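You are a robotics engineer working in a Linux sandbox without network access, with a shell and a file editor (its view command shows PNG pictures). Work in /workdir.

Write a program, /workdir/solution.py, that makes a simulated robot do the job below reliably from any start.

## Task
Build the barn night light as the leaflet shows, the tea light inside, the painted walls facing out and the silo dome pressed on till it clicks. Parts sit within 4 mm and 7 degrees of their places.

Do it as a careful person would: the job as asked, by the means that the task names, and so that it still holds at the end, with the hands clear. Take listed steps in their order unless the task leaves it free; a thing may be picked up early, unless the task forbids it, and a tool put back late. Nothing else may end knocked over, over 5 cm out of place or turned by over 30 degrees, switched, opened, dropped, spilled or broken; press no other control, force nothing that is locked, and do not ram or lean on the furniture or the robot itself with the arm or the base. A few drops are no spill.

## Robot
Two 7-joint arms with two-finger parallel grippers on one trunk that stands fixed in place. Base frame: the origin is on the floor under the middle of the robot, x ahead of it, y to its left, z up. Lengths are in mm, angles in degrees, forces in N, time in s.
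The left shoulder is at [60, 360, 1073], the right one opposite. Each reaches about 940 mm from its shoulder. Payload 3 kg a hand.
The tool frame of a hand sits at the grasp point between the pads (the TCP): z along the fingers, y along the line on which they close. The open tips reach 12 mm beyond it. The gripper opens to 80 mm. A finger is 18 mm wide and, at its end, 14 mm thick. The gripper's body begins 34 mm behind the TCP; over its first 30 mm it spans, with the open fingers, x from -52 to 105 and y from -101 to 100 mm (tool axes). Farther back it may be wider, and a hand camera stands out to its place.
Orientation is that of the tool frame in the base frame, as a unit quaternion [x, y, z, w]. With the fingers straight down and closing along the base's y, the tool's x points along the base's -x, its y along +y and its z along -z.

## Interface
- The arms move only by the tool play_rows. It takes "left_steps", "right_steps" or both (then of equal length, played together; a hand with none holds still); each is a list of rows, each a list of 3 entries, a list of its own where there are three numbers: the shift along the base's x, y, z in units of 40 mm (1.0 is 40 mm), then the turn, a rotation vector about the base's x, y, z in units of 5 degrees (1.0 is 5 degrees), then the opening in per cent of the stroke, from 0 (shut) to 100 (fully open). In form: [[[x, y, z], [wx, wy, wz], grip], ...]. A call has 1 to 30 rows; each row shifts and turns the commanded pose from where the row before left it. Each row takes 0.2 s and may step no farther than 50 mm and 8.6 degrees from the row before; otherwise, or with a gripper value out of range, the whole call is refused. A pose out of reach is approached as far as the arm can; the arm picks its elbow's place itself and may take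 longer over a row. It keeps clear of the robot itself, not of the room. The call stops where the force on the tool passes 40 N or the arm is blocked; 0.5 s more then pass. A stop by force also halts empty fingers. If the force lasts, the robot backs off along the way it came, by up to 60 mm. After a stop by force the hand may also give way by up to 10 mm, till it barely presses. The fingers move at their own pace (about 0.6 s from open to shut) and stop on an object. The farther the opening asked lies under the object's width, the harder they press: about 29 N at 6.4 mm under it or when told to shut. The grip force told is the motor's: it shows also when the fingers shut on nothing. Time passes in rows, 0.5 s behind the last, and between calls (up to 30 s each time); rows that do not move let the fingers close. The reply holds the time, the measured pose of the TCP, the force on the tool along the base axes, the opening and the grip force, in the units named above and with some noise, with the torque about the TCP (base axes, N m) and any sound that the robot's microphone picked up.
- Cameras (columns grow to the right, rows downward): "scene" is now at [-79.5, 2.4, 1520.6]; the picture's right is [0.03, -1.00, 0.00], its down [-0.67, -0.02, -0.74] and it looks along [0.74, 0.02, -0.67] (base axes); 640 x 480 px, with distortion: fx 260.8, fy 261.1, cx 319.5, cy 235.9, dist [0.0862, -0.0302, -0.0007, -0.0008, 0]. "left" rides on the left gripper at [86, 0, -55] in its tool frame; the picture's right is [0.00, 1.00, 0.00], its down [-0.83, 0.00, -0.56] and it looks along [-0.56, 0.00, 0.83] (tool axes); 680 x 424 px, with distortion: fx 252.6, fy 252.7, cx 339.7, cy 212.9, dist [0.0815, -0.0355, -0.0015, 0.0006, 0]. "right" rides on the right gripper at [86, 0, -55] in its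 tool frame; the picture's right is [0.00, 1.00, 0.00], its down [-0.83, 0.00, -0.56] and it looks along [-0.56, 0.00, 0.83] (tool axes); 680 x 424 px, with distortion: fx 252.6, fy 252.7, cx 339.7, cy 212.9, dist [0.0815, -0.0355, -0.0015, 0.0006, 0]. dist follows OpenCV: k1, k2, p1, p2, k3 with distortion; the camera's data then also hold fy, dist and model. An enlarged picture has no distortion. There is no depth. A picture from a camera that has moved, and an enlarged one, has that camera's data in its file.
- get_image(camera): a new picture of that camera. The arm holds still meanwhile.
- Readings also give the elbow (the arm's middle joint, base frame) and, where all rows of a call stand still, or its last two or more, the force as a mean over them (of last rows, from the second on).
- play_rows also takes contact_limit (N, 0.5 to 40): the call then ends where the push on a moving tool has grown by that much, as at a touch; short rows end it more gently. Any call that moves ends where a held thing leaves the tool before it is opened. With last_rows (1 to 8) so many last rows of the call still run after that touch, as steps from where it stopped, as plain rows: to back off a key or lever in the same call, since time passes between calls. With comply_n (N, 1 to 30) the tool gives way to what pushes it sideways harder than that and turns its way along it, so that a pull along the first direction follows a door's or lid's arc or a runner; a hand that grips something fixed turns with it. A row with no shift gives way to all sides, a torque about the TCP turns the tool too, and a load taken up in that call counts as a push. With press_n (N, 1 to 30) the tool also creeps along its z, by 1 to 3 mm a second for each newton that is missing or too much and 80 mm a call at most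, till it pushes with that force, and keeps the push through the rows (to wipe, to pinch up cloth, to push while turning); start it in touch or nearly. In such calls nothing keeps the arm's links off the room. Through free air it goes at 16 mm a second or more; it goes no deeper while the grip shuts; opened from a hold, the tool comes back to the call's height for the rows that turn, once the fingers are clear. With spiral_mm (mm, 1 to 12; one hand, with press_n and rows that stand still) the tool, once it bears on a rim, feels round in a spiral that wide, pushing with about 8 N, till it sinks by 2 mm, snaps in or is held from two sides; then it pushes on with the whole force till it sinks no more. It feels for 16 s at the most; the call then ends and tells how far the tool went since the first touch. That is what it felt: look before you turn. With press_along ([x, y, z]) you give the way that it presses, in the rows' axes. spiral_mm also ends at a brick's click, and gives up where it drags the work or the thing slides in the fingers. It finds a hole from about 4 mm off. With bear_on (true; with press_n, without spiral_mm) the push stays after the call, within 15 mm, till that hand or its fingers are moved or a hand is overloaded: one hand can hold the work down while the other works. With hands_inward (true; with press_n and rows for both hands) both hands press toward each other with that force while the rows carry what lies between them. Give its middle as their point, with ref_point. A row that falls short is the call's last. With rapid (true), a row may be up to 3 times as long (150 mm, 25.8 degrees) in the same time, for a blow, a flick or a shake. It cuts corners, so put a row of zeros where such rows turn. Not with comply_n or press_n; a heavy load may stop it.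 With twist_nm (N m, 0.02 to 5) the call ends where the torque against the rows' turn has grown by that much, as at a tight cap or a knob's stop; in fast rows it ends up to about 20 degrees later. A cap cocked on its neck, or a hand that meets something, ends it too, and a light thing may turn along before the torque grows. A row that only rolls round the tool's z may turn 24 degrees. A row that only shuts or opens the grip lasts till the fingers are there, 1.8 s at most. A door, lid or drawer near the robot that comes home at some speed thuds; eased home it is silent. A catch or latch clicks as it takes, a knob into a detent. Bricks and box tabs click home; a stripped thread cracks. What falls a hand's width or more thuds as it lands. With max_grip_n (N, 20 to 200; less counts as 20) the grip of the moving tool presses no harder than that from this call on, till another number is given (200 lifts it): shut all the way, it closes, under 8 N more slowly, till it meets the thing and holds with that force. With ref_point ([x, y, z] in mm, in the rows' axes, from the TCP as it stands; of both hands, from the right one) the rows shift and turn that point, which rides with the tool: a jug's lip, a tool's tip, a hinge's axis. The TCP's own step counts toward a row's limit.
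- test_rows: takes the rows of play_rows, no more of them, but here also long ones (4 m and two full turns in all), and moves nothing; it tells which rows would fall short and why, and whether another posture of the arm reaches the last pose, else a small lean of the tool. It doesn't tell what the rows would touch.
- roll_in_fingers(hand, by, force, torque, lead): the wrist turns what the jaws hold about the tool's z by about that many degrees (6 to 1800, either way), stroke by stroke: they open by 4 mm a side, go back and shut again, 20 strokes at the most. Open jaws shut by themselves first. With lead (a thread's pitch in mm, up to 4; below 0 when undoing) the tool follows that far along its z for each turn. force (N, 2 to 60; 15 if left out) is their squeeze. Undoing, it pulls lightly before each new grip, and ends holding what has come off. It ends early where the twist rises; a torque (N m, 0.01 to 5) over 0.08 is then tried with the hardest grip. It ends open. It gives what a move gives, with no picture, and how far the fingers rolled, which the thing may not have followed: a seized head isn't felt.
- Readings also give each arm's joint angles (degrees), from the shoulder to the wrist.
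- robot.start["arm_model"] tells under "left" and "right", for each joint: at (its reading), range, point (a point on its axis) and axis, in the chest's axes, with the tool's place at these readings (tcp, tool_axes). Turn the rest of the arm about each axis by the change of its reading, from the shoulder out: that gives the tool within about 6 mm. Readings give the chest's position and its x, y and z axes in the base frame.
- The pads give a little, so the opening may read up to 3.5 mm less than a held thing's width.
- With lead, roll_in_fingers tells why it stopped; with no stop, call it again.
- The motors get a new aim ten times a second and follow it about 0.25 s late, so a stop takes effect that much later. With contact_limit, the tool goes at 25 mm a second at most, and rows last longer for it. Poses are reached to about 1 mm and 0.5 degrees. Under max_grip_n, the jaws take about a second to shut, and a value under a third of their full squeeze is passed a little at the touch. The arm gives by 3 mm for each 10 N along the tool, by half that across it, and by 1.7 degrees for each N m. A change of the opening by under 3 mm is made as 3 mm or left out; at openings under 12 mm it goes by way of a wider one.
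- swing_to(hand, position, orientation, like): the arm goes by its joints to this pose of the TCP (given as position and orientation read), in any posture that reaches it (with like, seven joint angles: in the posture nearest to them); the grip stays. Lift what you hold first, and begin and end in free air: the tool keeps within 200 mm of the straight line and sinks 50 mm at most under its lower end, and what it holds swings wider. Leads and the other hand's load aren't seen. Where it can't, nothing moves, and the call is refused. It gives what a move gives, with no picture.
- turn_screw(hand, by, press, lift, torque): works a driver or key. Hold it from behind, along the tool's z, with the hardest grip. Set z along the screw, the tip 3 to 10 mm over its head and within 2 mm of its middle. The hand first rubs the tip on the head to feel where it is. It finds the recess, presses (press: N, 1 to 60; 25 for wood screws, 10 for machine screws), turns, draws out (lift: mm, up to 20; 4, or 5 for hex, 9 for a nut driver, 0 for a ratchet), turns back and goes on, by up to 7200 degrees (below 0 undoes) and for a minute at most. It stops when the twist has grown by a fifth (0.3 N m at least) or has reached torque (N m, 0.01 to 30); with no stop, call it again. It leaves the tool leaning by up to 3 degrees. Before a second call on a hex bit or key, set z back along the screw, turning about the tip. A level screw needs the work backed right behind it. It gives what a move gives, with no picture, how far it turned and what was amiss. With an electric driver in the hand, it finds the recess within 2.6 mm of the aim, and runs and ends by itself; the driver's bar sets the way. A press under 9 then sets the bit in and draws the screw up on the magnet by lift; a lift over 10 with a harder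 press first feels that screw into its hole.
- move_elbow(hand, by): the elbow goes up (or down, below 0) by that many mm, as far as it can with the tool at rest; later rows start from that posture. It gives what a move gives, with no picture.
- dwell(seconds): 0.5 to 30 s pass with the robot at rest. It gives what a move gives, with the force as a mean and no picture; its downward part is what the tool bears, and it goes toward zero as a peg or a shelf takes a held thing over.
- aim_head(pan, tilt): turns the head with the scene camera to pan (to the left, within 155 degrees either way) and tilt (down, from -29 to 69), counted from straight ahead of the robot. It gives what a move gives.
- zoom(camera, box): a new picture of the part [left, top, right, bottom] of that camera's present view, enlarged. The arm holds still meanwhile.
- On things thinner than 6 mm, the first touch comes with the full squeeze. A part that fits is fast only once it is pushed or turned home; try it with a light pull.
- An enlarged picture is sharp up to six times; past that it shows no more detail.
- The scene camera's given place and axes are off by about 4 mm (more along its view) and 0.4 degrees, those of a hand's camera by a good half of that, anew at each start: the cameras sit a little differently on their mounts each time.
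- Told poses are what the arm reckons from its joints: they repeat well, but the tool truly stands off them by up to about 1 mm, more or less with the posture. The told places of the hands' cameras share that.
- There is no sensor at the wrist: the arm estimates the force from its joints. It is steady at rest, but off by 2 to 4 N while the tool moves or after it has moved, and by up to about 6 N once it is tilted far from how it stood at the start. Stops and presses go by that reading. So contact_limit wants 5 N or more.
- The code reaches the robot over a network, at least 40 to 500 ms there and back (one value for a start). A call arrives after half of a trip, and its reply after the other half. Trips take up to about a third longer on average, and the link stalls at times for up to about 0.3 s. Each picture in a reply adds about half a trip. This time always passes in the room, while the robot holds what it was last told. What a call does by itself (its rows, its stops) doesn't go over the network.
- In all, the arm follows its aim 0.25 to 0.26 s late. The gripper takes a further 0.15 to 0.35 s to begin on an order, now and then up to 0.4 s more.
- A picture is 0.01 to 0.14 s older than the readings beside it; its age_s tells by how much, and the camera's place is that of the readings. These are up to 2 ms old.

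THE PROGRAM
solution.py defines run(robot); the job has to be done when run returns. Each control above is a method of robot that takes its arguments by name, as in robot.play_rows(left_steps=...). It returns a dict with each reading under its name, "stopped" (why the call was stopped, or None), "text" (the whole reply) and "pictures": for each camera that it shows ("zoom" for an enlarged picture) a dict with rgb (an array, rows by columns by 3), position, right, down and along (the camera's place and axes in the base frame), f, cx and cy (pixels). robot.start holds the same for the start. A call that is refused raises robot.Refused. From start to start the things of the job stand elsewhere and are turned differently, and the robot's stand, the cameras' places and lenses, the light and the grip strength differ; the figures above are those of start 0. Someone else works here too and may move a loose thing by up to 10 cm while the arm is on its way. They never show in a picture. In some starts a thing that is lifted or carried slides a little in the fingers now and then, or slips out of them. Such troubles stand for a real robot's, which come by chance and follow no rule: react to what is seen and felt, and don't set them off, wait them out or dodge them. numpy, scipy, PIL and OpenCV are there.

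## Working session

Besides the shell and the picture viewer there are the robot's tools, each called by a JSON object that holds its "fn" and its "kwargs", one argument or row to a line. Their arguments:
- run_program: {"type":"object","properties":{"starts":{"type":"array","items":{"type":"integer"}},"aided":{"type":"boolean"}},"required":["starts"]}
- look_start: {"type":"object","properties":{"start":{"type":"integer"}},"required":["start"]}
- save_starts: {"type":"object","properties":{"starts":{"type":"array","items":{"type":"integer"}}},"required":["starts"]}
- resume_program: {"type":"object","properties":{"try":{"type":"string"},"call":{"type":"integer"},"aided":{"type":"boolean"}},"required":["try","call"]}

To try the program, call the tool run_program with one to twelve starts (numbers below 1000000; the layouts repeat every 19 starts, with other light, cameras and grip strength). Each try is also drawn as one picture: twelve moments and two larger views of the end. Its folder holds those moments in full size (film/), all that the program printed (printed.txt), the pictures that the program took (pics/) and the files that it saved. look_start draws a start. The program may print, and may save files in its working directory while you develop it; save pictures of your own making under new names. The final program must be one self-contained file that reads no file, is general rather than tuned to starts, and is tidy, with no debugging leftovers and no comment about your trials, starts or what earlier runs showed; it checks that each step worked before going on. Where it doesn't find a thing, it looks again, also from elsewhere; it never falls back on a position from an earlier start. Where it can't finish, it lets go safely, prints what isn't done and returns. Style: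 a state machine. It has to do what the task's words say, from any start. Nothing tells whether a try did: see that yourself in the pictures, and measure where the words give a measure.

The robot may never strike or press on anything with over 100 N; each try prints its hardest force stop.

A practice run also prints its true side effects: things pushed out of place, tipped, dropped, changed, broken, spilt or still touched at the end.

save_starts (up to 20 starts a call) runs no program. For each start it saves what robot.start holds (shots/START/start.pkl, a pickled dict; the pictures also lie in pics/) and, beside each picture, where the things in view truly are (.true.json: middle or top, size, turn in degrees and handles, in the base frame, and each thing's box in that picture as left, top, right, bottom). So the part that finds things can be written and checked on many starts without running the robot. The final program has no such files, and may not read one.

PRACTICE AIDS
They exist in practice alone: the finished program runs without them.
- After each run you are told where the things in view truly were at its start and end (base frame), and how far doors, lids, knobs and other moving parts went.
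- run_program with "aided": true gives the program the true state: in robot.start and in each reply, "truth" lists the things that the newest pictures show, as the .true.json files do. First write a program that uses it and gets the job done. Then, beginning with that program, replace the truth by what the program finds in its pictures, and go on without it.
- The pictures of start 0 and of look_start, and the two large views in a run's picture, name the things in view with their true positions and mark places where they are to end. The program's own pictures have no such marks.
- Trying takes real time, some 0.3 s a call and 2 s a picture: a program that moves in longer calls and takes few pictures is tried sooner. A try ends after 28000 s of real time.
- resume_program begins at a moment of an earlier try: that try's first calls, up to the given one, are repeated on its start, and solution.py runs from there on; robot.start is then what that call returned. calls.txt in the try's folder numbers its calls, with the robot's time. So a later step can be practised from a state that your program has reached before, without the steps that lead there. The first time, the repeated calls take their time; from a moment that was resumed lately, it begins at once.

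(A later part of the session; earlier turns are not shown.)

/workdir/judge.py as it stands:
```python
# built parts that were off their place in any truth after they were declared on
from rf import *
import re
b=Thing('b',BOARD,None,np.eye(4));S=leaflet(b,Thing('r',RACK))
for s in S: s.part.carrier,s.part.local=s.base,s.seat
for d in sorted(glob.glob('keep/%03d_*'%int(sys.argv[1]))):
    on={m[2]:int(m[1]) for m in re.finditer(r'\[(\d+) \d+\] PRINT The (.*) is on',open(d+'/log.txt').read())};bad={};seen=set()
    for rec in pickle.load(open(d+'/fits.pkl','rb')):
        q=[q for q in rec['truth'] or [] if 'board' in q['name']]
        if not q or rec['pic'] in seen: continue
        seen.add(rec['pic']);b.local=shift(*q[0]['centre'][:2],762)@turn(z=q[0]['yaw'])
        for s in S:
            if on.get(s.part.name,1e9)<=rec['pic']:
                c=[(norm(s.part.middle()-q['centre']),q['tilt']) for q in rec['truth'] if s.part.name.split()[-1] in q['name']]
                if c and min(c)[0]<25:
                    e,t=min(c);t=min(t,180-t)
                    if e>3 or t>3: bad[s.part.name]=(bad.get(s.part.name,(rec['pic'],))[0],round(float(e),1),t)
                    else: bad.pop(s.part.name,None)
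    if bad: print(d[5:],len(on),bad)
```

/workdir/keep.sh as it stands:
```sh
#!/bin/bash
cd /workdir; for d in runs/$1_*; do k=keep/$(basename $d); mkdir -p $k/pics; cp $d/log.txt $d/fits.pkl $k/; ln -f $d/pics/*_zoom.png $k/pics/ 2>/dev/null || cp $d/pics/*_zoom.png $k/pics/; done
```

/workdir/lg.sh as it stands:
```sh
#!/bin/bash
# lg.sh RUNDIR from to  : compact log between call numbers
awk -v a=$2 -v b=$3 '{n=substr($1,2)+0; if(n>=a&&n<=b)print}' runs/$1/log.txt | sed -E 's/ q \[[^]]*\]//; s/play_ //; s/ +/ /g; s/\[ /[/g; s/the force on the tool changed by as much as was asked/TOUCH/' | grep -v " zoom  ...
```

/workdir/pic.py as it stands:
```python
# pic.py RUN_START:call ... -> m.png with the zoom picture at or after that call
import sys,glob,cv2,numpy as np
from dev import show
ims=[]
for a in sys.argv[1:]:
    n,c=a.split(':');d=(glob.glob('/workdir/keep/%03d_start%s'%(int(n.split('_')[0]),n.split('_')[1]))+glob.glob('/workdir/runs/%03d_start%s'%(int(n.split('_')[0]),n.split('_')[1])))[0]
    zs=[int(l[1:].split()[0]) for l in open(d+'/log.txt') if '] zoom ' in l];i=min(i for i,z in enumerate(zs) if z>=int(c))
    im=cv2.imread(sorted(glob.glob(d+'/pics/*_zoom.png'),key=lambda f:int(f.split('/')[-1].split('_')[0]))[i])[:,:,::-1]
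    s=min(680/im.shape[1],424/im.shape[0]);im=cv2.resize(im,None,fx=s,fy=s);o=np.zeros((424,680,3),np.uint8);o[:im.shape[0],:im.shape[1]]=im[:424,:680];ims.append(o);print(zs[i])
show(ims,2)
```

{"fn": "run_program", "kwargs": {
  "starts": [36,38,40,45,46,47,48,49,50,51,52,53],
  "aided": true
}}

```text
start 36: the program ran to its end; ended at 1079 s after 540 calls; force stops 0; side effects: none; picture: runs/027_start36/film.png
truly, at the start (base frame, mm): barn base board middle [811.0, 93.0, 801.0], turned -98.0 degrees; barn gable middle [822.0, 546.0, 802.0], turned -74.0 degrees; barn gable middle [857.0, 423.0, 802.0], turned -74.0 degrees; barn side wall middle [754.0, 527.0, 780.0], turned -74.0 degrees; barn side wall middle [790.0, 404.0, 780.0], turned -74.0 degrees; plywood pine middle [677.0, 542.0, 791.0], turned -74.0 degrees; plywood pine middle [733.0, 350.0, 791.0], turned -74.0 degrees; plywood sunflower middle [696.0, 477.0, 782.0], turned -74.0 degrees; plywood sunflower middle [714.0, 415.0, 782.0], turned -74.0 degrees; picket fence middle [620.0, 507.0, 772.0], turned -74.0 degrees; picket fence middle [665.0, 349.0, 772.0], turned -74.0 degrees; battery tea light middle [628.0, 50.0, 757.0], turned -64.0 degrees; barn roof middle [914.0, -172.0, 777.0], turned -109.0 degrees; cupola middle [645.0, 114.0, 754.0], turned -75.0 degrees; heart finial middle [643.0, 428.0, 768.0], turned -74.0 degrees; silo ring middle [603.0, -62.0, 755.0], turned -88.0 degrees
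truly, at the end (base frame, mm): barn base board middle [719.0, 118.0, 801.0], turned -106.0 degrees; barn gable middle [792.0, 133.0, 806.0], turned 73.0 degrees; barn gable middle [708.0, 158.0, 806.0], turned -106.0 degrees; barn side wall middle [763.0, 188.0, 784.0], turned 163.0 degrees; barn side wall middle [738.0, 103.0, 784.0], turned -17.0 degrees; plywood pine middle [811.0, 225.0, 795.0], turned -107.0 degrees; plywood pine middle [737.0, -27.0, 795.0], turned -107.0 degrees; plywood sunflower middle [743.0, 241.0, 786.0], turned -106.0 degrees; plywood sunflower middle [670.0, -1.0, 786.0], turned -106.0 degrees; picket fence middle [635.0, 65.0, 776.0], turned -106.0 degrees; picket fence middle [689.0, 247.0, 776.0], turned -106.0 degrees; battery tea light middle [751.0, 145.0, 775.0], turned 24.0 degrees; barn roof middle [749.0, 145.0, 848.0], turned -106.0 degrees; cupola middle [749.0, 145.0, 890.0], turned -107.0 degrees; heart finial middle [749.0, 145.0, 914.0], turned -107.0 degrees; silo ring middle [728.0, 34.0, 837.0], turned -90.0 degrees
[306] Trouble: the lower white ring is not where it was
[540] All parts are on.

start 38: the program ran to its end; ended at 1056 s after 501 calls; force stops 0; side effects: none; picture: runs/027_start38/film.png
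truly, at the start (base frame, mm): barn base board middle [803.0, 5.0, 801.0], turned -101.0 degrees; barn gable middle [842.0, 392.0, 802.0], turned -98.0 degrees; barn gable middle [824.0, 265.0, 802.0], turned -98.0 degrees; barn side wall middle [772.0, 401.0, 780.0], turned -98.0 degrees; barn side wall middle [755.0, 275.0, 780.0], turned -98.0 degrees; plywood pine middle [708.0, 447.0, 791.0], turned -98.0 degrees; plywood pine middle [681.0, 248.0, 791.0], turned -98.0 degrees; plywood sunflower middle [699.0, 379.0, 782.0], turned -98.0 degrees; plywood sunflower middle [690.0, 316.0, 782.0], turned -98.0 degrees; picket fence middle [641.0, 437.0, 772.0], turned -98.0 degrees; picket fence middle [619.0, 275.0, 772.0], turned -98.0 degrees; battery tea light middle [650.0, 13.0, 757.0], turned -92.0 degrees; barn roof middle [928.0, -264.0, 777.0], turned -87.0 degrees; cupola middle [629.0, 112.0, 754.0], turned -85.0 degrees; heart finial middle [630.0, 356.0, 768.0], turned -98.0 degrees; silo ring middle [646.0, -196.0, 755.0], turned -85.0 degrees
truly, at the end (base frame, mm): barn base board middle [663.0, 68.0, 801.0], turned -98.0 degrees; barn gable middle [733.0, 94.0, 806.0], turned 82.0 degrees; barn gable middle [645.0, 106.0, 806.0], turned -98.0 degrees; barn side wall middle [695.0, 143.0, 784.0], turned 172.0 degrees; barn side wall middle [683.0, 56.0, 784.0], turned -8.0 degrees; plywood pine middle [737.0, 186.0, 795.0], turned -98.0 degrees; plywood pine middle [702.0, -73.0, 795.0], turned -98.0 degrees; plywood sunflower middle [668.0, 193.0, 786.0], turned -98.0 degrees; plywood sunflower middle [631.0, -57.0, 786.0], turned -98.0 degrees; picket fence middle [587.0, 2.0, 776.0], turned -98.0 degrees; picket fence middle [613.0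, 191.0, 776.0], turned -98.0 degrees; battery tea light middle [689.0, 99.0, 775.0], turned -11.0 degrees; barn roof middle [690.0, 99.0, 848.0], turned -98.0 degrees; cupola middle [690.0, 100.0, 890.0], turned -98.0 degrees; heart finial middle [690.0, 100.0, 914.0], turned -98.0 degrees; silo ring middle [684.0, -14.0, 837.0], turned -63.0 degrees
[501] All parts are on.

start 40: the program ran to its end; ended at 1119 s after 525 calls; force stops 0; side effects: none; picture: runs/027_start40/film.png
truly, at the start (base frame, mm): barn base board middle [764.0, -34.0, 801.0], turned -89.0 degrees; barn gable middle [816.0, 376.0, 802.0], turned -96.0 degrees; barn gable middle [803.0, 248.0, 802.0], turned -96.0 degrees; barn side wall middle [746.0, 382.0, 780.0], turned -96.0 degrees; barn side wall middle [734.0, 255.0, 780.0], turned -96.0 degrees; plywood pine middle [680.0, 425.0, 791.0], turned -96.0 degrees; plywood pine middle [661.0, 226.0, 791.0], turned -96.0 degrees; plywood sunflower middle [673.0, 357.0, 782.0], turned -96.0 degrees; plywood sunflower middle [667.0, 294.0, 782.0], turned -96.0 degrees; picket fence middle [614.0, 413.0, 772.0], turned -96.0 degrees; picket fence middle [598.0, 250.0, 772.0], turned -96.0 degrees; battery tea light middle [607.0, -44.0, 757.0], turned -66.0 degrees; barn roof middle [891.0, -310.0, 777.0], turned -77.0 degrees; cupola middle [632.0, 152.0, 754.0], turned -120.0 degrees; heart finial middle [606.0, 332.0, 768.0], turned -96.0 degrees; silo ring middle [603.0, -171.0, 755.0], turned -66.0 degrees
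truly, at the end (base frame, mm): barn base board middle [638.0, 36.0, 801.0], turned -92.0 degrees; barn gable middle [705.0, 69.0, 806.0], turned 88.0 degrees; barn gable middle [617.0, 72.0, 806.0], turned -92.0 degrees; barn side wall middle [662.0, 114.0, 784.0], turned 178.0 degrees; barn side wall middle [659.0, 26.0, 784.0], turned -2.0 degrees; plywood pine middle [700.0, 162.0, 795.0], turned -92.0 degrees; plywood pine middle [691.0, -100.0, 795.0], turned -92.0 degrees; plywood sunflower middle [630.0, 161.0, 786.0], turned -92.0 degrees; plywood sunflower middle [620.0, -92.0, 786.0], turned -92.0 degrees; picket fence middle [569.0, -37.0, 776.0], turned -92.0 degrees; picket fence middle [575.0, 152.0, 776.0], turned -92.0 degrees; battery tea light middle [662.0, 69.0, 775.0], turned 7.0 degrees; barn roof middle [661.0, 70.0, 848.0], turned -92.0 degrees; cupola middle [662.0, 70.0, 890.0], turned -92.0 degrees; heart finial middle [662.0, 69.0, 914.0], turned -92.0 degrees; silo ring middle [668.0, -43.0, 777.0], turned -23.0 degrees
[89] Trouble: the cupola faces another way
[525] All parts are on.

start 45: the program ran to its end; ended at 1195 s after 517 calls; force stops 0; side effects: none; picture: runs/027_start45/film.png
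truly, at the start (base frame, mm): barn base board middle [811.0, -53.0, 801.0], turned -99.0 degrees; barn gable middle [848.0, 334.0, 802.0], turned -99.0 degrees; barn gable middle [828.0, 208.0, 802.0], turned -99.0 degrees; barn side wall middle [779.0, 345.0, 780.0], turned -99.0 degrees; barn side wall middle [758.0, 219.0, 780.0], turned -99.0 degrees; plywood pine middle [716.0, 392.0, 791.0], turned -99.0 degrees; plywood pine middle [684.0, 195.0, 791.0], turned -99.0 degrees; plywood sunflower middle [705.0, 325.0, 782.0], turned -99.0 degrees; plywood sunflower middle [694.0, 262.0, 782.0], turned -99.0 degrees; picket fence middle [649.0, 385.0, 772.0], turned -99.0 degrees; picket fence middle [622.0, 223.0, 772.0], turned -99.0 degrees; battery tea light middle [655.0, -92.0, 757.0], turned -64.0 degrees; barn roof middle [822.0, -310.0, 777.0], turned -101.0 degrees; cupola middle [687.0, 123.0, 754.0], turned -95.0 degrees; heart finial middle [635.0, 304.0, 768.0], turned -99.0 degrees; silo ring middle [627.0, -263.0, 755.0], turned -111.0 degrees
truly, at the end (base frame, mm): barn base board middle [637.0, 20.0, 801.0], turned -100.0 degrees; barn gable middle [708.0, 42.0, 806.0], turned 80.0 degrees; barn gable middle [621.0, 59.0, 806.0], turned -100.0 degrees; barn side wall middle [672.0, 94.0, 784.0], turned 170.0 degrees; barn side wall middle [657.0, 7.0, 784.0], turned -10.0 degrees; plywood pine middle [716.0, 135.0, 795.0], turned -100.0 degrees; plywood pine middle [670.0, -122.0, 795.0], turned -100.0 degrees; plywood sunflower middle [647.0, 145.0, 786.0], turned -100.0 degrees; plywood sunflower middle [600.0, -103.0, 786.0], turned -100.0 degrees; picket fence middle [558.0, -42.0, 776.0], turned -100.0 degrees; picket fence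 middle [592.0, 145.0, 776.0], turned -100.0 degrees; battery tea light middle [665.0, 50.0, 775.0], turned -104.0 degrees; barn roof middle [665.0, 50.0, 848.0], turned -101.0 degrees; cupola middle [665.0, 50.0, 890.0], turned -101.0 degrees; heart finial middle [665.0, 50.0, 914.0], turned -101.0 degrees; silo ring middle [654.0, -63.0, 837.0], turned -91.0 degrees
[278] Trouble: the lower white ring is not where it was
[517] All parts are on.

start 46: the program ran to its end; ended at 513 s after 228 calls; force stops 0; side effects: none; picture: runs/027_start46/film.png
truly, at the start (base frame, mm): barn base board middle [775.0, 13.0, 801.0], turned -90.0 degrees; barn gable middle [904.0, 429.0, 802.0], turned -98.0 degrees; barn gable middle [887.0, 302.0, 802.0], turned -98.0 degrees; barn side wall middle [835.0, 438.0, 780.0], turned -98.0 degrees; barn side wall middle [818.0, 311.0, 780.0], turned -98.0 degrees; plywood pine middle [770.0, 483.0, 791.0], turned -98.0 degrees; plywood pine middle [744.0, 285.0, 791.0], turned -98.0 degrees; plywood sunflower middle [761.0, 415.0, 782.0], turned -98.0 degrees; plywood sunflower middle [753.0, 352.0, 782.0], turned -98.0 degrees; picket fence middle [703.0, 473.0, 772.0], turned -98.0 degrees; picket fence middle [682.0, 311.0, 772.0], turned -98.0 degrees; battery tea light middle [597.0, 17.0, 757.0], turned -110.0 degrees; barn roof middle [894.0, -254.0, 777.0], turned -65.0 degrees; cupola middle [641.0, 139.0, 754.0], turned -100.0 degrees; heart finial middle [693.0, 392.0, 768.0], turned -98.0 degrees; silo ring middle [615.0, -130.0, 755.0], turned -79.0 degrees
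truly, at the end (base frame, mm): barn base board middle [690.0, 76.0, 801.0], turned -103.0 degrees; barn gable middle [823.0, 461.0, 803.0], turned -93.0 degrees; barn gable middle [677.0, 115.0, 806.0], turned -103.0 degrees; barn side wall middle [761.0, 464.0, 780.0], turned -93.0 degrees; barn side wall middle [754.0, 337.0, 780.0], turned -93.0 degrees; plywood pine middle [693.0, 504.0, 791.0], turned -94.0 degrees; plywood pine middle [682.0, 305.0, 791.0], turned -93.0 degrees; plywood sunflower middle [689.0, 437.0, 782.0], turned -97.0 degrees; plywood sunflower middle [685.0, 373.0, 782.0], turned -93.0 degrees; picket fence middle [627.0, 490.0, 772.0], turned -93.0 degrees; picket fence middle [618.0, 326.0, 772.0], turned -93.0 degrees; battery tea light middle [720.0, 104.0, 775.0], turned -33.0 degrees; barn roof middle [894.0, -254.0, 777.0], turned -65.0 degrees; cupola middle [627.0, -384.0, 754.0], turned -90.0 degrees; heart finial middle [623.0, 408.0, 768.0], turned -93.0 degrees; silo ring middle [604.0, -216.0, 755.0], turned -102.0 degrees
[120] Trouble: stopped in row 5 (right hand): the held thing left the tool; the commanded pose is now the measured one
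[121] Trouble: the right hand is losing its hold
[139] Trouble: the lower white ring is not where it was
[171] Trouble: stopped in row 8 (right hand): the held thing left the tool; the commanded pose is now the measured one
[172] Trouble: the right hand is losing its hold
[225] Trouble: the fingers met something at the back gable
[228] Not done: back gable, left wall, right wall, roof, cupola, heart, lower white ring, red ring, upper white ring, dome, left sunflower, right sunflower, right pine, left pine, left fence, right fence

start 47: the program ran to its end; ended at 1203 s after 546 calls; force stops 0; side effects: none; picture: runs/027_start47/film.png
truly, at the start (base frame, mm): barn base board middle [780.0, -14.0, 801.0], turned -92.0 degrees; barn gable middle [970.0, 350.0, 802.0], turned -106.0 degrees; barn gable middle [935.0, 227.0, 802.0], turned -106.0 degrees; barn side wall middle [903.0, 370.0, 780.0], turned -106.0 degrees; barn side wall middle [867.0, 247.0, 780.0], turned -106.0 degrees; plywood pine middle [846.0, 424.0, 791.0], turned -106.0 degrees; plywood pine middle [790.0, 232.0, 791.0], turned -106.0 degrees; plywood sunflower middle [827.0, 358.0, 782.0], turned -106.0 degrees; plywood sunflower middle [809.0, 297.0, 782.0], turned -106.0 degrees; picket fence middle [778.0, 424.0, 772.0], turned -106.0 degrees; picket fence middle [733.0, 267.0, 772.0], turned -106.0 degrees; battery tea light middle [625.0, -63.0, 757.0], turned -123.0 degrees; barn roof middle [862.0, -284.0, 777.0], turned -105.0 degrees; cupola middle [633.0, 31.0, 754.0], turned -91.0 degrees; heart finial middle [755.0, 346.0, 768.0], turned -106.0 degrees; silo ring middle [621.0, -217.0, 755.0], turned -62.0 degrees
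truly, at the end (base frame, mm): barn base board middle [651.0, 46.0, 801.0], turned -98.0 degrees; barn gable middle [722.0, 72.0, 806.0], turned 83.0 degrees; barn gable middle [634.0, 84.0, 806.0], turned -98.0 degrees; barn side wall middle [684.0, 121.0, 784.0], turned 172.0 degrees; barn side wall middle [672.0, 34.0, 784.0], turned -8.0 degrees; plywood pine middle [726.0, 165.0, 795.0], turned -97.0 degrees; plywood pine middle [691.0, -95.0, 795.0], turned -98.0 degrees; plywood sunflower middle [656.0, 171.0, 786.0], turned -98.0 degrees; plywood sunflower middle [620.0, -79.0, 786.0], turned -98.0 degrees; picket fence middle [576.0, -20.0, 776.0], turned -97.0 degrees; picket fence middle [601.0, 169.0, 776.0], turned -98.0 degrees; battery tea light middle [678.0, 77.0, 775.0], turned 169.0 degrees; barn roof middle [679.0, 78.0, 848.0], turned -98.0 degrees; cupola middle [678.0, 77.0, 890.0], turned -98.0 degrees; heart finial middle [679.0, 77.0, 914.0], turned -98.0 degrees; silo ring middle [673.0, -36.0, 837.0], turned -32.0 degrees
[100] Trouble: stopped in row 18 (right hand): the held thing left the tool; the commanded pose is now the measured one
[353] Trouble: stopped in row 7 (right hand): the held thing left the tool; the commanded pose is now the measured one
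[546] All parts are on.

start 48: the program ran to its end; ended at 1238 s after 559 calls; force stops 0; side effects: none; picture: runs/027_start48/film.png
truly, at the start (base frame, mm): barn base board middle [811.0, -72.0, 801.0], turned -114.0 degrees; barn gable middle [856.0, 316.0, 802.0], turned -97.0 degrees; barn gable middle [840.0, 189.0, 802.0], turned -97.0 degrees; barn side wall middle [787.0, 325.0, 780.0], turned -97.0 degrees; barn side wall middle [771.0, 198.0, 780.0], turned -97.0 degrees; plywood pine middle [722.0, 370.0, 791.0], turned -97.0 degrees; plywood pine middle [697.0, 171.0, 791.0], turned -97.0 degrees; plywood sunflower middle [713.0, 302.0, 782.0], turned -97.0 degrees; plywood sunflower middle [705.0, 239.0, 782.0], turned -97.0 degrees; picket fence middle [655.0, 360.0, 772.0], turned -97.0 degrees; picket fence middle [635.0, 197.0, 772.0], turned -97.0 degrees; battery tea light middle [593.0, -116.0, 757.0], turned -98.0 degrees; barn roof middle [817.0, -380.0, 777.0], turned -95.0 degrees; cupola middle [610.0, -59.0, 754.0], turned -117.0 degrees; heart finial middle [645.0, 278.0, 768.0], turned -97.0 degrees; silo ring middle [593.0, -236.0, 755.0], turned -86.0 degrees
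truly, at the end (base frame, mm): barn base board middle [660.0, -28.0, 801.0], turned -121.0 degrees; barn gable middle [735.0, -33.0, 806.0], turned 58.0 degrees; barn gable middle [660.0, 13.0, 806.0], turned -121.0 degrees; barn side wall middle [674.0, -47.0, 784.0], turned -31.0 degrees; plywood pine middle [776.0, 51.0, 795.0], turned -122.0 degrees; plywood pine middle [640.0, -173.0, 795.0], turned -122.0 degrees; plywood sunflower middle [715.0, 85.0, 786.0], turned -122.0 degrees; plywood sunflower middle [582.0, -130.0, 786.0], turned -121.0 degrees; picket fence middle [565.0, -58.0, 776.0], turned -121.0 degrees; picket fence middle [664.0, 104.0, 776.0], turned -122.0 degrees; battery tea light middle [698.0, -10.0, 775.0], turned 171.0 degrees; barn roof middle [698.0, -10.0, 848.0], turned -121.0 degrees; cupola middle [698.0, -10.0, 890.0], turned -122.0 degrees; heart finial middle [698.0, -10.0, 914.0], turned -122.0 degrees; silo ring middle [648.0, -112.0, 777.0], turned -73.0 degrees; silo ring middle [647.0, -112.0, 807.0], turned -87.0 degrees
[70] Trouble: the cupola faces another way
[559] All parts are on.

start 49: the program ran to its end; ended at 1173 s after 541 calls; force stops 0; side effects: none; picture: runs/027_start49/film.png
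truly, at the start (base frame, mm): barn base board middle [783.0, 52.0, 801.0], turned -78.0 degrees; barn gable middle [818.0, 432.0, 802.0], turned -101.0 degrees; barn gable middle [794.0, 307.0, 802.0], turned -101.0 degrees; barn side wall middle [750.0, 446.0, 780.0], turned -101.0 degrees; barn side wall middle [725.0, 320.0, 780.0], turned -101.0 degrees; plywood pine middle [688.0, 495.0, 791.0], turned -101.0 degrees; plywood pine middle [649.0, 298.0, 791.0], turned -101.0 degrees; plywood sunflower middle [675.0, 428.0, 782.0], turned -101.0 degrees; plywood sunflower middle [663.0, 365.0, 782.0], turned -101.0 degrees; picket fence middle [621.0, 489.0, 772.0], turned -101.0 degrees; picket fence middle [589.0, 329.0, 772.0], turned -101.0 degrees; battery tea light middle [611.0, 11.0, 757.0], turned -97.0 degrees; barn roof middle [926.0, -205.0, 777.0], turned -100.0 degrees; cupola middle [592.0, 86.0, 754.0], turned -90.0 degrees; heart finial middle [605.0, 409.0, 768.0], turned -101.0 degrees; silo ring middle [593.0, -165.0, 755.0], turned -122.0 degrees
truly, at the end (base frame, mm): barn base board middle [680.0, 97.0, 801.0], turned -94.0 degrees; barn gable middle [749.0, 127.0, 806.0], turned 86.0 degrees; barn gable middle [661.0, 133.0, 806.0], turned -94.0 degrees; barn side wall middle [708.0, 174.0, 784.0], turned 176.0 degrees; barn side wall middle [701.0, 86.0, 784.0], turned -4.0 degrees; plywood pine middle [748.0, 220.0, 795.0], turned -94.0 degrees; plywood pine middle [728.0, -41.0, 795.0], turned -95.0 degrees; plywood sunflower middle [678.0, 223.0, 786.0], turned -94.0 degrees; plywood sunflower middle [657.0, -29.0, 786.0], turned -94.0 degrees; picket fence middle [609.0, 27.0, 776.0], turned -94.0 degrees; picket fence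 middle [624.0, 217.0, 776.0], turned -94.0 degrees; battery tea light middle [706.0, 129.0, 775.0], turned -101.0 degrees; barn roof middle [705.0, 130.0, 848.0], turned -94.0 degrees; cupola middle [704.0, 130.0, 890.0], turned -94.0 degrees; heart finial middle [704.0, 130.0, 914.0], turned -95.0 degrees; silo ring middle [706.0, 16.0, 837.0], turned -111.0 degrees
[71] Trouble: stopped in row 5 (left hand): the held thing left the tool; the commanded pose is now the measured one
[261] Trouble: the cupola is not where it was
[541] All parts are on.

start 50: the program ran to its end; ended at 1385 s after 567 calls; force stops 0; side effects: none; picture: runs/027_start50/film.png
truly, at the start (base frame, mm): barn base board middle [788.0, 106.0, 801.0], turned -79.0 degrees; barn gable middle [884.0, 525.0, 802.0], turned -87.0 degrees; barn gable middle [891.0, 397.0, 802.0], turned -87.0 degrees; barn side wall middle [814.0, 521.0, 780.0], turned -87.0 degrees; barn side wall middle [821.0, 393.0, 780.0], turned -87.0 degrees; plywood pine middle [742.0, 553.0, 791.0], turned -87.0 degrees; plywood pine middle [753.0, 354.0, 791.0], turned -87.0 degrees; plywood sunflower middle [746.0, 485.0, 782.0], turned -87.0 degrees; plywood sunflower middle [749.0, 422.0, 782.0], turned -87.0 degrees; picket fence middle [678.0, 532.0, 772.0], turned -87.0 degrees; picket fence middle [687.0, 368.0, 772.0], turned -87.0 degrees; battery tea light middle [625.0, 65.0, 757.0], turned -119.0 degrees; barn roof middle [886.0, -157.0, 777.0], turned -44.0 degrees; cupola middle [628.0, 138.0, 754.0], turned -85.0 degrees; heart finial middle [682.0, 450.0, 768.0], turned -87.0 degrees; silo ring middle [652.0, -20.0, 755.0], turned -64.0 degrees
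truly, at the end (base frame, mm): barn base board middle [689.0, 128.0, 801.0], turned -90.0 degrees; barn gable middle [755.0, 163.0, 806.0], turned 90.0 degrees; barn gable middle [667.0, 163.0, 806.0], turned -90.0 degrees; barn side wall middle [711.0, 207.0, 784.0], turned 179.0 degrees; barn side wall middle [711.0, 119.0, 784.0], turned 0.0 degrees; plywood pine middle [748.0, 256.0, 795.0], turned -90.0 degrees; plywood pine middle [746.0, -6.0, 795.0], turned -90.0 degrees; plywood sunflower middle [678.0, 253.0, 786.0], turned -90.0 degrees; plywood sunflower middle [674.0, 0.0, 786.0], turned -90.0 degrees; picket fence middle [622.0, 54.0, 776.0], turned -90.0 degrees; picket fence middle [623.0, 243.0, 776.0], turned -91.0 degrees; battery tea light middle [712.0, 163.0, 775.0], turned -120.0 degrees; barn roof middle [711.0, 163.0, 848.0], turned -90.0 degrees; cupola middle [712.0, 163.0, 890.0], turned -90.0 degrees; heart finial middle [712.0, 163.0, 914.0], turned -90.0 degrees; silo ring middle [720.0, 50.0, 777.0], turned -35.0 degrees
[258] Trouble: stopped in row 7 (right hand): the held thing left the tool; the commanded pose is now the measured one
[567] All parts are on.

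start 51: the program ran to its end; ended at 1104 s after 497 calls; force stops 0; side effects: none; picture: runs/027_start51/film.png
truly, at the start (base frame, mm): barn base board middle [766.0, 22.0, 801.0], turned -83.0 degrees; barn gable middle [810.0, 443.0, 802.0], turned -84.0 degrees; barn gable middle [823.0, 316.0, 802.0], turned -84.0 degrees; barn side wall middle [740.0, 436.0, 780.0], turned -84.0 degrees; barn side wall middle [754.0, 309.0, 780.0], turned -84.0 degrees; plywood pine middle [667.0, 464.0, 791.0], turned -84.0 degrees; plywood pine middle [688.0, 265.0, 791.0], turned -84.0 degrees; plywood sunflower middle [674.0, 397.0, 782.0], turned -84.0 degrees; plywood sunflower middle [681.0, 333.0, 782.0], turned -84.0 degrees; picket fence middle [604.0, 440.0, 772.0], turned -84.0 degrees; picket fence middle [621.0, 276.0, 772.0], turned -84.0 degrees; battery tea light middle [616.0, -67.0, 757.0], turned -101.0 degrees; barn roof middle [838.0, -240.0, 777.0], turned -107.0 degrees; cupola middle [589.0, 122.0, 754.0], turned -116.0 degrees; heart finial middle [613.0, 358.0, 768.0], turned -84.0 degrees; silo ring middle [581.0, -178.0, 755.0], turned -64.0 degrees
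truly, at the end (base frame, mm): barn base board middle [655.0, 63.0, 801.0], turned -95.0 degrees; barn gable middle [724.0, 92.0, 806.0], turned 85.0 degrees; barn gable middle [636.0, 100.0, 806.0], turned -95.0 degrees; barn side wall middle [684.0, 140.0, 784.0], turned 175.0 degrees; barn side wall middle [676.0, 52.0, 784.0], turned -5.0 degrees; plywood pine middle [723.0, 185.0, 795.0], turned -94.0 degrees; plywood pine middle [701.0, -76.0, 795.0], turned -95.0 degrees; plywood sunflower middle [654.0, 189.0, 786.0], turned -95.0 degrees; plywood sunflower middle [630.0, -64.0, 786.0], turned -95.0 degrees; picket fence middle [583.0, -6.0, 776.0], turned -95.0 degrees; picket fence middle [599.0, 183.0, 776.0], turned -95.0 degrees; battery tea light middle [680.0, 95.0, 775.0], turned -91.0 degrees; barn roof middle [681.0, 96.0, 848.0], turned -95.0 degrees; cupola middle [681.0, 95.0, 890.0], turned -95.0 degrees; heart finial middle [681.0, 95.0, 914.0], turned -95.0 degrees; silo ring middle [681.0, -17.0, 837.0], turned -53.0 degrees
[258] Trouble: the lower white ring is not where it was
[497] All parts are on.

start 52: the program ran to its end; ended at 1222 s after 526 calls; force stops 0; side effects: none; picture: runs/027_start52/film.png
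truly, at the start (base frame, mm): barn base board middle [814.0, 88.0, 801.0], turned -78.0 degrees; barn gable middle [883.0, 491.0, 802.0], turned -82.0 degrees; barn gable middle [900.0, 365.0, 802.0], turned -82.0 degrees; barn side wall middle [813.0, 482.0, 780.0], turned -82.0 degrees; barn side wall middle [831.0, 355.0, 780.0], turned -82.0 degrees; plywood pine middle [739.0, 508.0, 791.0], turned -82.0 degrees; plywood pine middle [766.0, 310.0, 791.0], turned -82.0 degrees; plywood sunflower middle [748.0, 441.0, 782.0], turned -82.0 degrees; plywood sunflower middle [757.0, 377.0, 782.0], turned -82.0 degrees; picket fence middle [677.0, 482.0, 772.0], turned -82.0 degrees; picket fence middle [699.0, 319.0, 772.0], turned -82.0 degrees; battery tea light middle [629.0, 28.0, 757.0], turned -72.0 degrees; barn roof middle [882.0, -186.0, 777.0], turned -90.0 degrees; cupola middle [611.0, 105.0, 754.0], turned -90.0 degrees; heart finial middle [688.0, 400.0, 768.0], turned -82.0 degrees; silo ring middle [668.0, -111.0, 755.0], turned -99.0 degrees
truly, at the end (base frame, mm): barn base board middle [687.0, 113.0, 801.0], turned -92.0 degrees; barn gable middle [755.0, 146.0, 806.0], turned 88.0 degrees; barn gable middle [667.0, 149.0, 806.0], turned -92.0 degrees; barn side wall middle [712.0, 191.0, 784.0], turned 177.0 degrees; barn side wall middle [709.0, 103.0, 784.0], turned -2.0 degrees; plywood pine middle [750.0, 239.0, 795.0], turned -92.0 degrees; plywood pine middle [740.0, -23.0, 795.0], turned -92.0 degrees; plywood sunflower middle [680.0, 239.0, 786.0], turned -92.0 degrees; plywood sunflower middle [669.0, -14.0, 786.0], turned -92.0 degrees; picket fence middle [619.0, 41.0, 776.0], turned -92.0 degrees; picket fence middle [626.0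, 231.0, 776.0], turned -92.0 degrees; battery tea light middle [711.0, 147.0, 775.0], turned 1.0 degrees; barn roof middle [711.0, 147.0, 848.0], turned -92.0 degrees; cupola middle [711.0, 147.0, 890.0], turned -92.0 degrees; heart finial middle [712.0, 147.0, 914.0], turned -92.0 degrees; silo ring middle [717.0, 34.0, 837.0], turned -71.0 degrees
[526] All parts are on.

start 53: the program ran to its end; ended at 1359 s after 583 calls; force stops 0; side effects: none; picture: runs/027_start53/film.png
truly, at the start (base frame, mm): barn base board middle [762.0, 26.0, 801.0], turned -83.0 degrees; barn gable middle [960.0, 407.0, 802.0], turned -117.0 degrees; barn gable middle [902.0, 293.0, 802.0], turned -117.0 degrees; barn side wall middle [898.0, 438.0, 780.0], turned -117.0 degrees; barn side wall middle [840.0, 324.0, 780.0], turned -117.0 degrees; plywood pine middle [852.0, 502.0, 791.0], turned -117.0 degrees; plywood pine middle [761.0, 324.0, 791.0], turned -117.0 degrees; plywood sunflower middle [821.0, 442.0, 782.0], turned -117.0 degrees; plywood sunflower middle [792.0, 384.0, 782.0], turned -117.0 degrees; picket fence middle [786.0, 516.0, 772.0], turned -117.0 degrees; picket fence middle [711.0, 369.0, 772.0], turned -117.0 degrees; battery tea light middle [602.0, -57.0, 757.0], turned -79.0 degrees; barn roof middle [941.0, -237.0, 777.0], turned -101.0 degrees; cupola middle [600.0, 148.0, 754.0], turned -86.0 degrees; heart finial middle [749.0, 442.0, 768.0], turned -117.0 degrees; silo ring middle [596.0, -150.0, 755.0], turned -120.0 degrees
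truly, at the end (base frame, mm): barn base board middle [675.0, 86.0, 801.0], turned -95.0 degrees; barn gable middle [744.0, 116.0, 806.0], turned 85.0 degrees; barn gable middle [656.0, 123.0, 806.0], turned -95.0 degrees; barn side wall middle [704.0, 163.0, 784.0], turned 175.0 degrees; barn side wall middle [696.0, 75.0, 784.0], turned -5.0 degrees; plywood pine middle [744.0, 209.0, 795.0], turned -95.0 degrees; plywood pine middle [722.0, -52.0, 795.0], turned -95.0 degrees; plywood sunflower middle [674.0, 212.0, 786.0], turned -94.0 degrees; plywood sunflower middle [651.0, -40.0, 786.0], turned -95.0 degrees; picket fence middle [603.0, 17.0, 776.0], turned -95.0 degrees; picket fence middle [619.0, 206.0, 776.0], turned -95.0 degrees; battery tea light middle [701.0, 119.0, 775.0], turned -69.0 degrees; barn roof middle [700.0, 120.0, 848.0], turned -95.0 degrees; cupola middle [700.0, 119.0, 890.0], turned -95.0 degrees; heart finial middle [700.0, 119.0, 914.0], turned -95.0 degrees; silo ring middle [701.0, 6.0, 837.0], turned -109.0 degrees
[109] Trouble: the front gable does not go in
[583] All parts are on.
```

```bash
cd /workdir; export OMP_NUM_THREADS=1; ./keep.sh 027 >/dev/null; python judge.py 027; grep "left wall" runs/027_start48/log.txt | grep fit# | tail -1 | cut -c1-170; ./lg.sh 027_start46 219 225 180 | grep -v "zoom\|move_\|swing\|aim_h\|ring\|dome\|cupola\|roof"; echo; ./lg.sh 027_start53 74 90 170 | grep -v "zoom\|move_\|swing\|aim_h\|board\|==" | head -32
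```

```text
[228 509]   fit#163 left wall 0.76/387/0.68 [ 0.22 -0.21  1.09  0.23  1.06  0.44] @ [720.12  28.31 763.64] 148.9 true-err [-0.16  0.64  2.13] -0.1 tilt 0
[219 492] l 9 [-0.9 0.1 60.3] -> [670.0, 124.2, 905.8] F [-0.1, 0.5, -0.5] o 18.1 g 0.1 
[220 492] fit#207 board 0.84/663/0.80 [6.64 -9.42 0.18 0. 0. 1.04] @ [690.64 75.58 762.18] -103.0 true-err [0.64 -0.42 0.18] 0.0 tilt 0
[220 492] == choose back gable
[220 492] == pick back gable
[220 492] plan left [0. -0. 83.5 0. -0. 180. ] 0 0
[221 500] l 30 [159.1 334.7 -3.5] -> [829.6, 459.1, 903.0] F [0.0, -0.3, 0.0] o 21.1 g 0.0 
[222 501] l 1 [1.4 3. 0. ] -> [830.9, 461.6, 902.8] F [-0.5, 0.5, 0.1] o 21.1 g 0.0 
[223 501] fit#208 rack 0.70/337/0.61 [-0.27 -0.25 -0.39 0. 0. -0.55] @ [721.81 402.79 757.61] -93.3 
[224 503] l 6 [0.2 -1.2 -25.8] -> [830.9, 460.6, 876.2] F [-0.9, 0.3, 1.5] o 21.1 g 0.0 
[225 506] l 13 [0. 0. -31.4] 9.0 -> [831.8, 460.9, 868.2] F [-0.5, 1.3, 1.0] o 21.1 g 0.0 stopped in row 8 (left hand): TOUCH; the commanded pose now lies on the row's line, as far
[225 506] PRINT Trouble: the fingers met something at the back gable
[225 506] == finish back gable

[74 174] l 8 [0. 0.1 -96. ] -> [737.5, 57.0, 885.7] F [0.1, 0.2, 1.5] o 8.1 g 30.0 
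[75 174] fit#67 front gable 0.91/307/0.87 [0.72 0.11 0.62 0.05 -0.55 -0.17] @ [737.77 56.06 803.19] -83.4 true-err [0.62 -0.49 -0.31] -0.4 tilt 0
[76 179] l 11 [-0.9 0.8 -27.2] 9.0 -> [736.5, 58.2, 858.5] F [-0.5, 0.2, 0.9] o 8.1 g 30.0 
[77 179] fit#69 front gable 0.82/326/0.68 [0.23 -0.07 0.01 -0.08 -0.07 -0.05] @ [736.67 58.03 775.87] -83.5 true-err [-0.43 -1.21 -0.63] -0.5 tilt 1
[78 184] l 22 [0. 0. -15.5] 9.0 -> [736.9, 57.8, 852.8] F [-0.5, 0.1, 2.5] o 8.1 g 29.8 stopped in row 15 (left hand): TOUCH; the commanded pose now lies on the row's lin
[79 186] l 7 [0. 0. 16.1] -> [736.8, 58.1, 869.3] F [-1.0, 0.4, -1.6] o 8.1 g 30.4 
[80 186] fit#71 front gable 0.89/323/0.69 [-0.09 0.04 -0.52 -0.12 -0.31 0.1 ] @ [736.61 57.7 785.77] -83.3 true-err [-0.4 -1.17 -0.73] -0.3 tilt 1
[80 186] fit#72 front gable 0.85/324/0.52 [0.16 0.03 2.78 -0.11 -0.23 0.11] @ [736.62 57.56 785.31] -83.3 true-err [-0.39 -1.38 -1.19] -0.3 tilt 1
[81 189] l 7 [-0.6 0.5 -9.7] 9.0 -> [735.3, 58.9, 858.7] F [-1.7, 0.2, 0.1] o 8.1 g 30.3 
[82 189] fit#74 front gable 0.85/324/0.70 [0.13 -0.06 0.25 -0. -0.04 -0.1 ] @ [736.24 57.79 776.12] -83.4 true-err [0.23 -2.04 -0.38] -0.4 tilt 1
[83 194] l 22 [0.4 -0.4 -15.4] 9.0 -> [736.7, 58.1, 853.0] F [-2.1, 0.1, 1.4] o 8.1 g 29.9 stopped in row 15 (left hand): TOUCH; the commanded pose now lies on the row's 
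[84 196] l 7 [0. 0. 16.3] -> [736.5, 58.3, 868.9] F [-1.2, 0.5, -2.3] o 8.1 g 30.0 
[85 196] fit#76 front gable 0.90/323/0.68 [-0.15 0.06 -0.4 -0.06 -0.21 0.09] @ [736.47 57.21 785.39] -83.3 true-err [-0.52 -1.48 -1.11] -0.3 tilt 1
[85 196] fit#77 front gable 0.88/323/0.58 [0.05 0.05 2.8 -0.06 -0.18 0.09] @ [736.47 57.03 785.1 ] -83.3 true-err [-0.52 -1.67 -1.4 ] -0.3 tilt 1
[86 200] l 7 [-0.3 -0.5 -9.7] 9.0 -> [735.8, 58.5, 859.1] F [0.0, 0.4, 1.1] o 8.1 g 30.4 
[87 200] fit#79 front gable 0.85/324/0.66 [0.06 -0.01 0.24 0.01 -0.02 -0.02] @ [736.35 58.01 776.1 ] -83.0 true-err [0.1 -2.02 -0.4 ] 0.0 tilt 1
[87 200] fit#80 front gable 0.86/324/0.63 [0.1 -0.02 3.27 0.02 -0.02 -0.03] @ [736.34 57.98 776.06] -83.0 true-err [0.09 -2.06 -0.44] 0.0 tilt 1
[88 205] l 22 [0.4 -0.2 -15.6] 9.0 -> [736.3, 57.5, 852.9] F [-0.5, -0.2, 2.4] o 8.1 g 29.5 stopped in row 16 (left hand): TOUCH; the commanded pose now lies on the row's
[89 207] l 7 [0. 0. 16.4] -> [736.4, 57.7, 868.9] F [-0.7, 0.0, -0.9] o 8.1 g 30.4 
[90 207] fit#82 front gable 0.82/324/0.32 [-0.19 0.03 -0.41 -0.06 -0.04 0.09] @ [736.92 57.23 785.5 ] -82.9 true-err [0.7 -1.76 -1. ] 0.1 tilt 1
[90 207] fit#83 front gable 0.82/327/0.31 [-0.01 0. 2.18 -0.05 0.03 0.09] @ [736.92 57.15 784.77] -82.9 true-err [0.7 -1.9 -1.73] 0.1 tilt 1
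```

```bash
cd /workdir; export OMP_NUM_THREADS=1; ./lg.sh 027_start53 75 90 170 | grep "board" | head -4; ./lg.sh 027_start53 90 140 170 | grep "TOUCH\|PRINT\|== pick\| 22 \| 2[0-9] .*9.0 " | cut -c1-130; for d in keep/02[67]*; do awk '/== insert/{n[$5" "$6]++} END{for(k in n) if(n[k]>1 && k !~ /cupola/) printf "%s:%d ",k,n[k]}' $d/log.txt; done; python pic.py 27_53:77 27_46:223
```

```text
[75 174] fit#66 board 0.93/490/0.91 [-0.75 -0.08 0.26 0. 0. -0.24] @ [762.55 25.16 762.26] -83.3 true-err [0.55 -0.84 0.26] -0.3 tilt 0
[77 179] fit#68 board 0.95/436/0.94 [-0.03 -0.15 0.12 0. 0. 0. ] @ [762.52 25.01 762.12] -83.3 true-err [0.52 -0.99 0.12] -0.3 tilt 0
[80 186] fit#70 board 0.95/460/0.93 [-0.11 0.4 0.06 0. 0. -0.01] @ [762.41 25.41 762.06] -83.3 true-err [0.41 -0.59 0.06] -0.3 tilt 0
[82 189] fit#73 board 0.95/439/0.93 [0.12 -0.46 0.25 0. 0. 0.01] @ [762.53 24.95 762.25] -83.3 true-err [0.53 -1.05 0.25] -0.3 tilt 0
[93 215] l 22 [0. 0.3 -15.9] 9.0 -> [737.6, 59.2, 854.3] F [-0.4, -0.1, 1.3] o 8.1 g 30.2 stopped in row 14 (left hand): TOUCH; th
[98 226] l 22 [0.1 -0.2 -15.3] 9.0 -> [735.7, 56.9, 852.4] F [-0.6, -0.8, 1.5] o 8.1 g 29.5 stopped in row 17 (left hand): TOUCH; 
[103 236] l 22 [0.2 -0.3 -15.8] 9.0 -> [737.3, 56.9, 852.6] F [0.4, -0.8, 0.9] o 8.1 g 30.1 stopped in row 16 (left hand): TOUCH; 
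[108 247] l 22 [-0.1 -0.1 -15.8] 9.0 -> [736.6, 58.8, 852.5] F [-0.4, -0.4, 1.8] o 8.1 g 29.4 stopped in row 16 (left hand): TOUCH
[109 249] PRINT Trouble: the front gable does not go in
[116 266] l 22 [-0.4 -0.2 -15.6] 9.0 -> [789.4, 322.1, 848.7] F [-0.9, -0.7, 1.0] o 8.1 g 29.9 stopped in row 15 (left hand): TOUC
[121 279] l 30 [0. 0.2 -18.9] 9.0 -> [789.3, 322.2, 848.7] F [-1.4, -0.9, 2.4] o 8.1 g 29.5 stopped in row 26 (left hand): TOUCH; 
[127 291] == pick front gable
upper white:2 upper white:2 left pine:2 lower white:2 right fence:2 left sunflower:3 right pine:2 upper white:2 lower white:2 left sunflower:2 tea light:2 right fence:2 right wall:2 lower white:2 lower white:2 upper white:2 right wall:2 front gable:10 left sunflower:3 77
223
```

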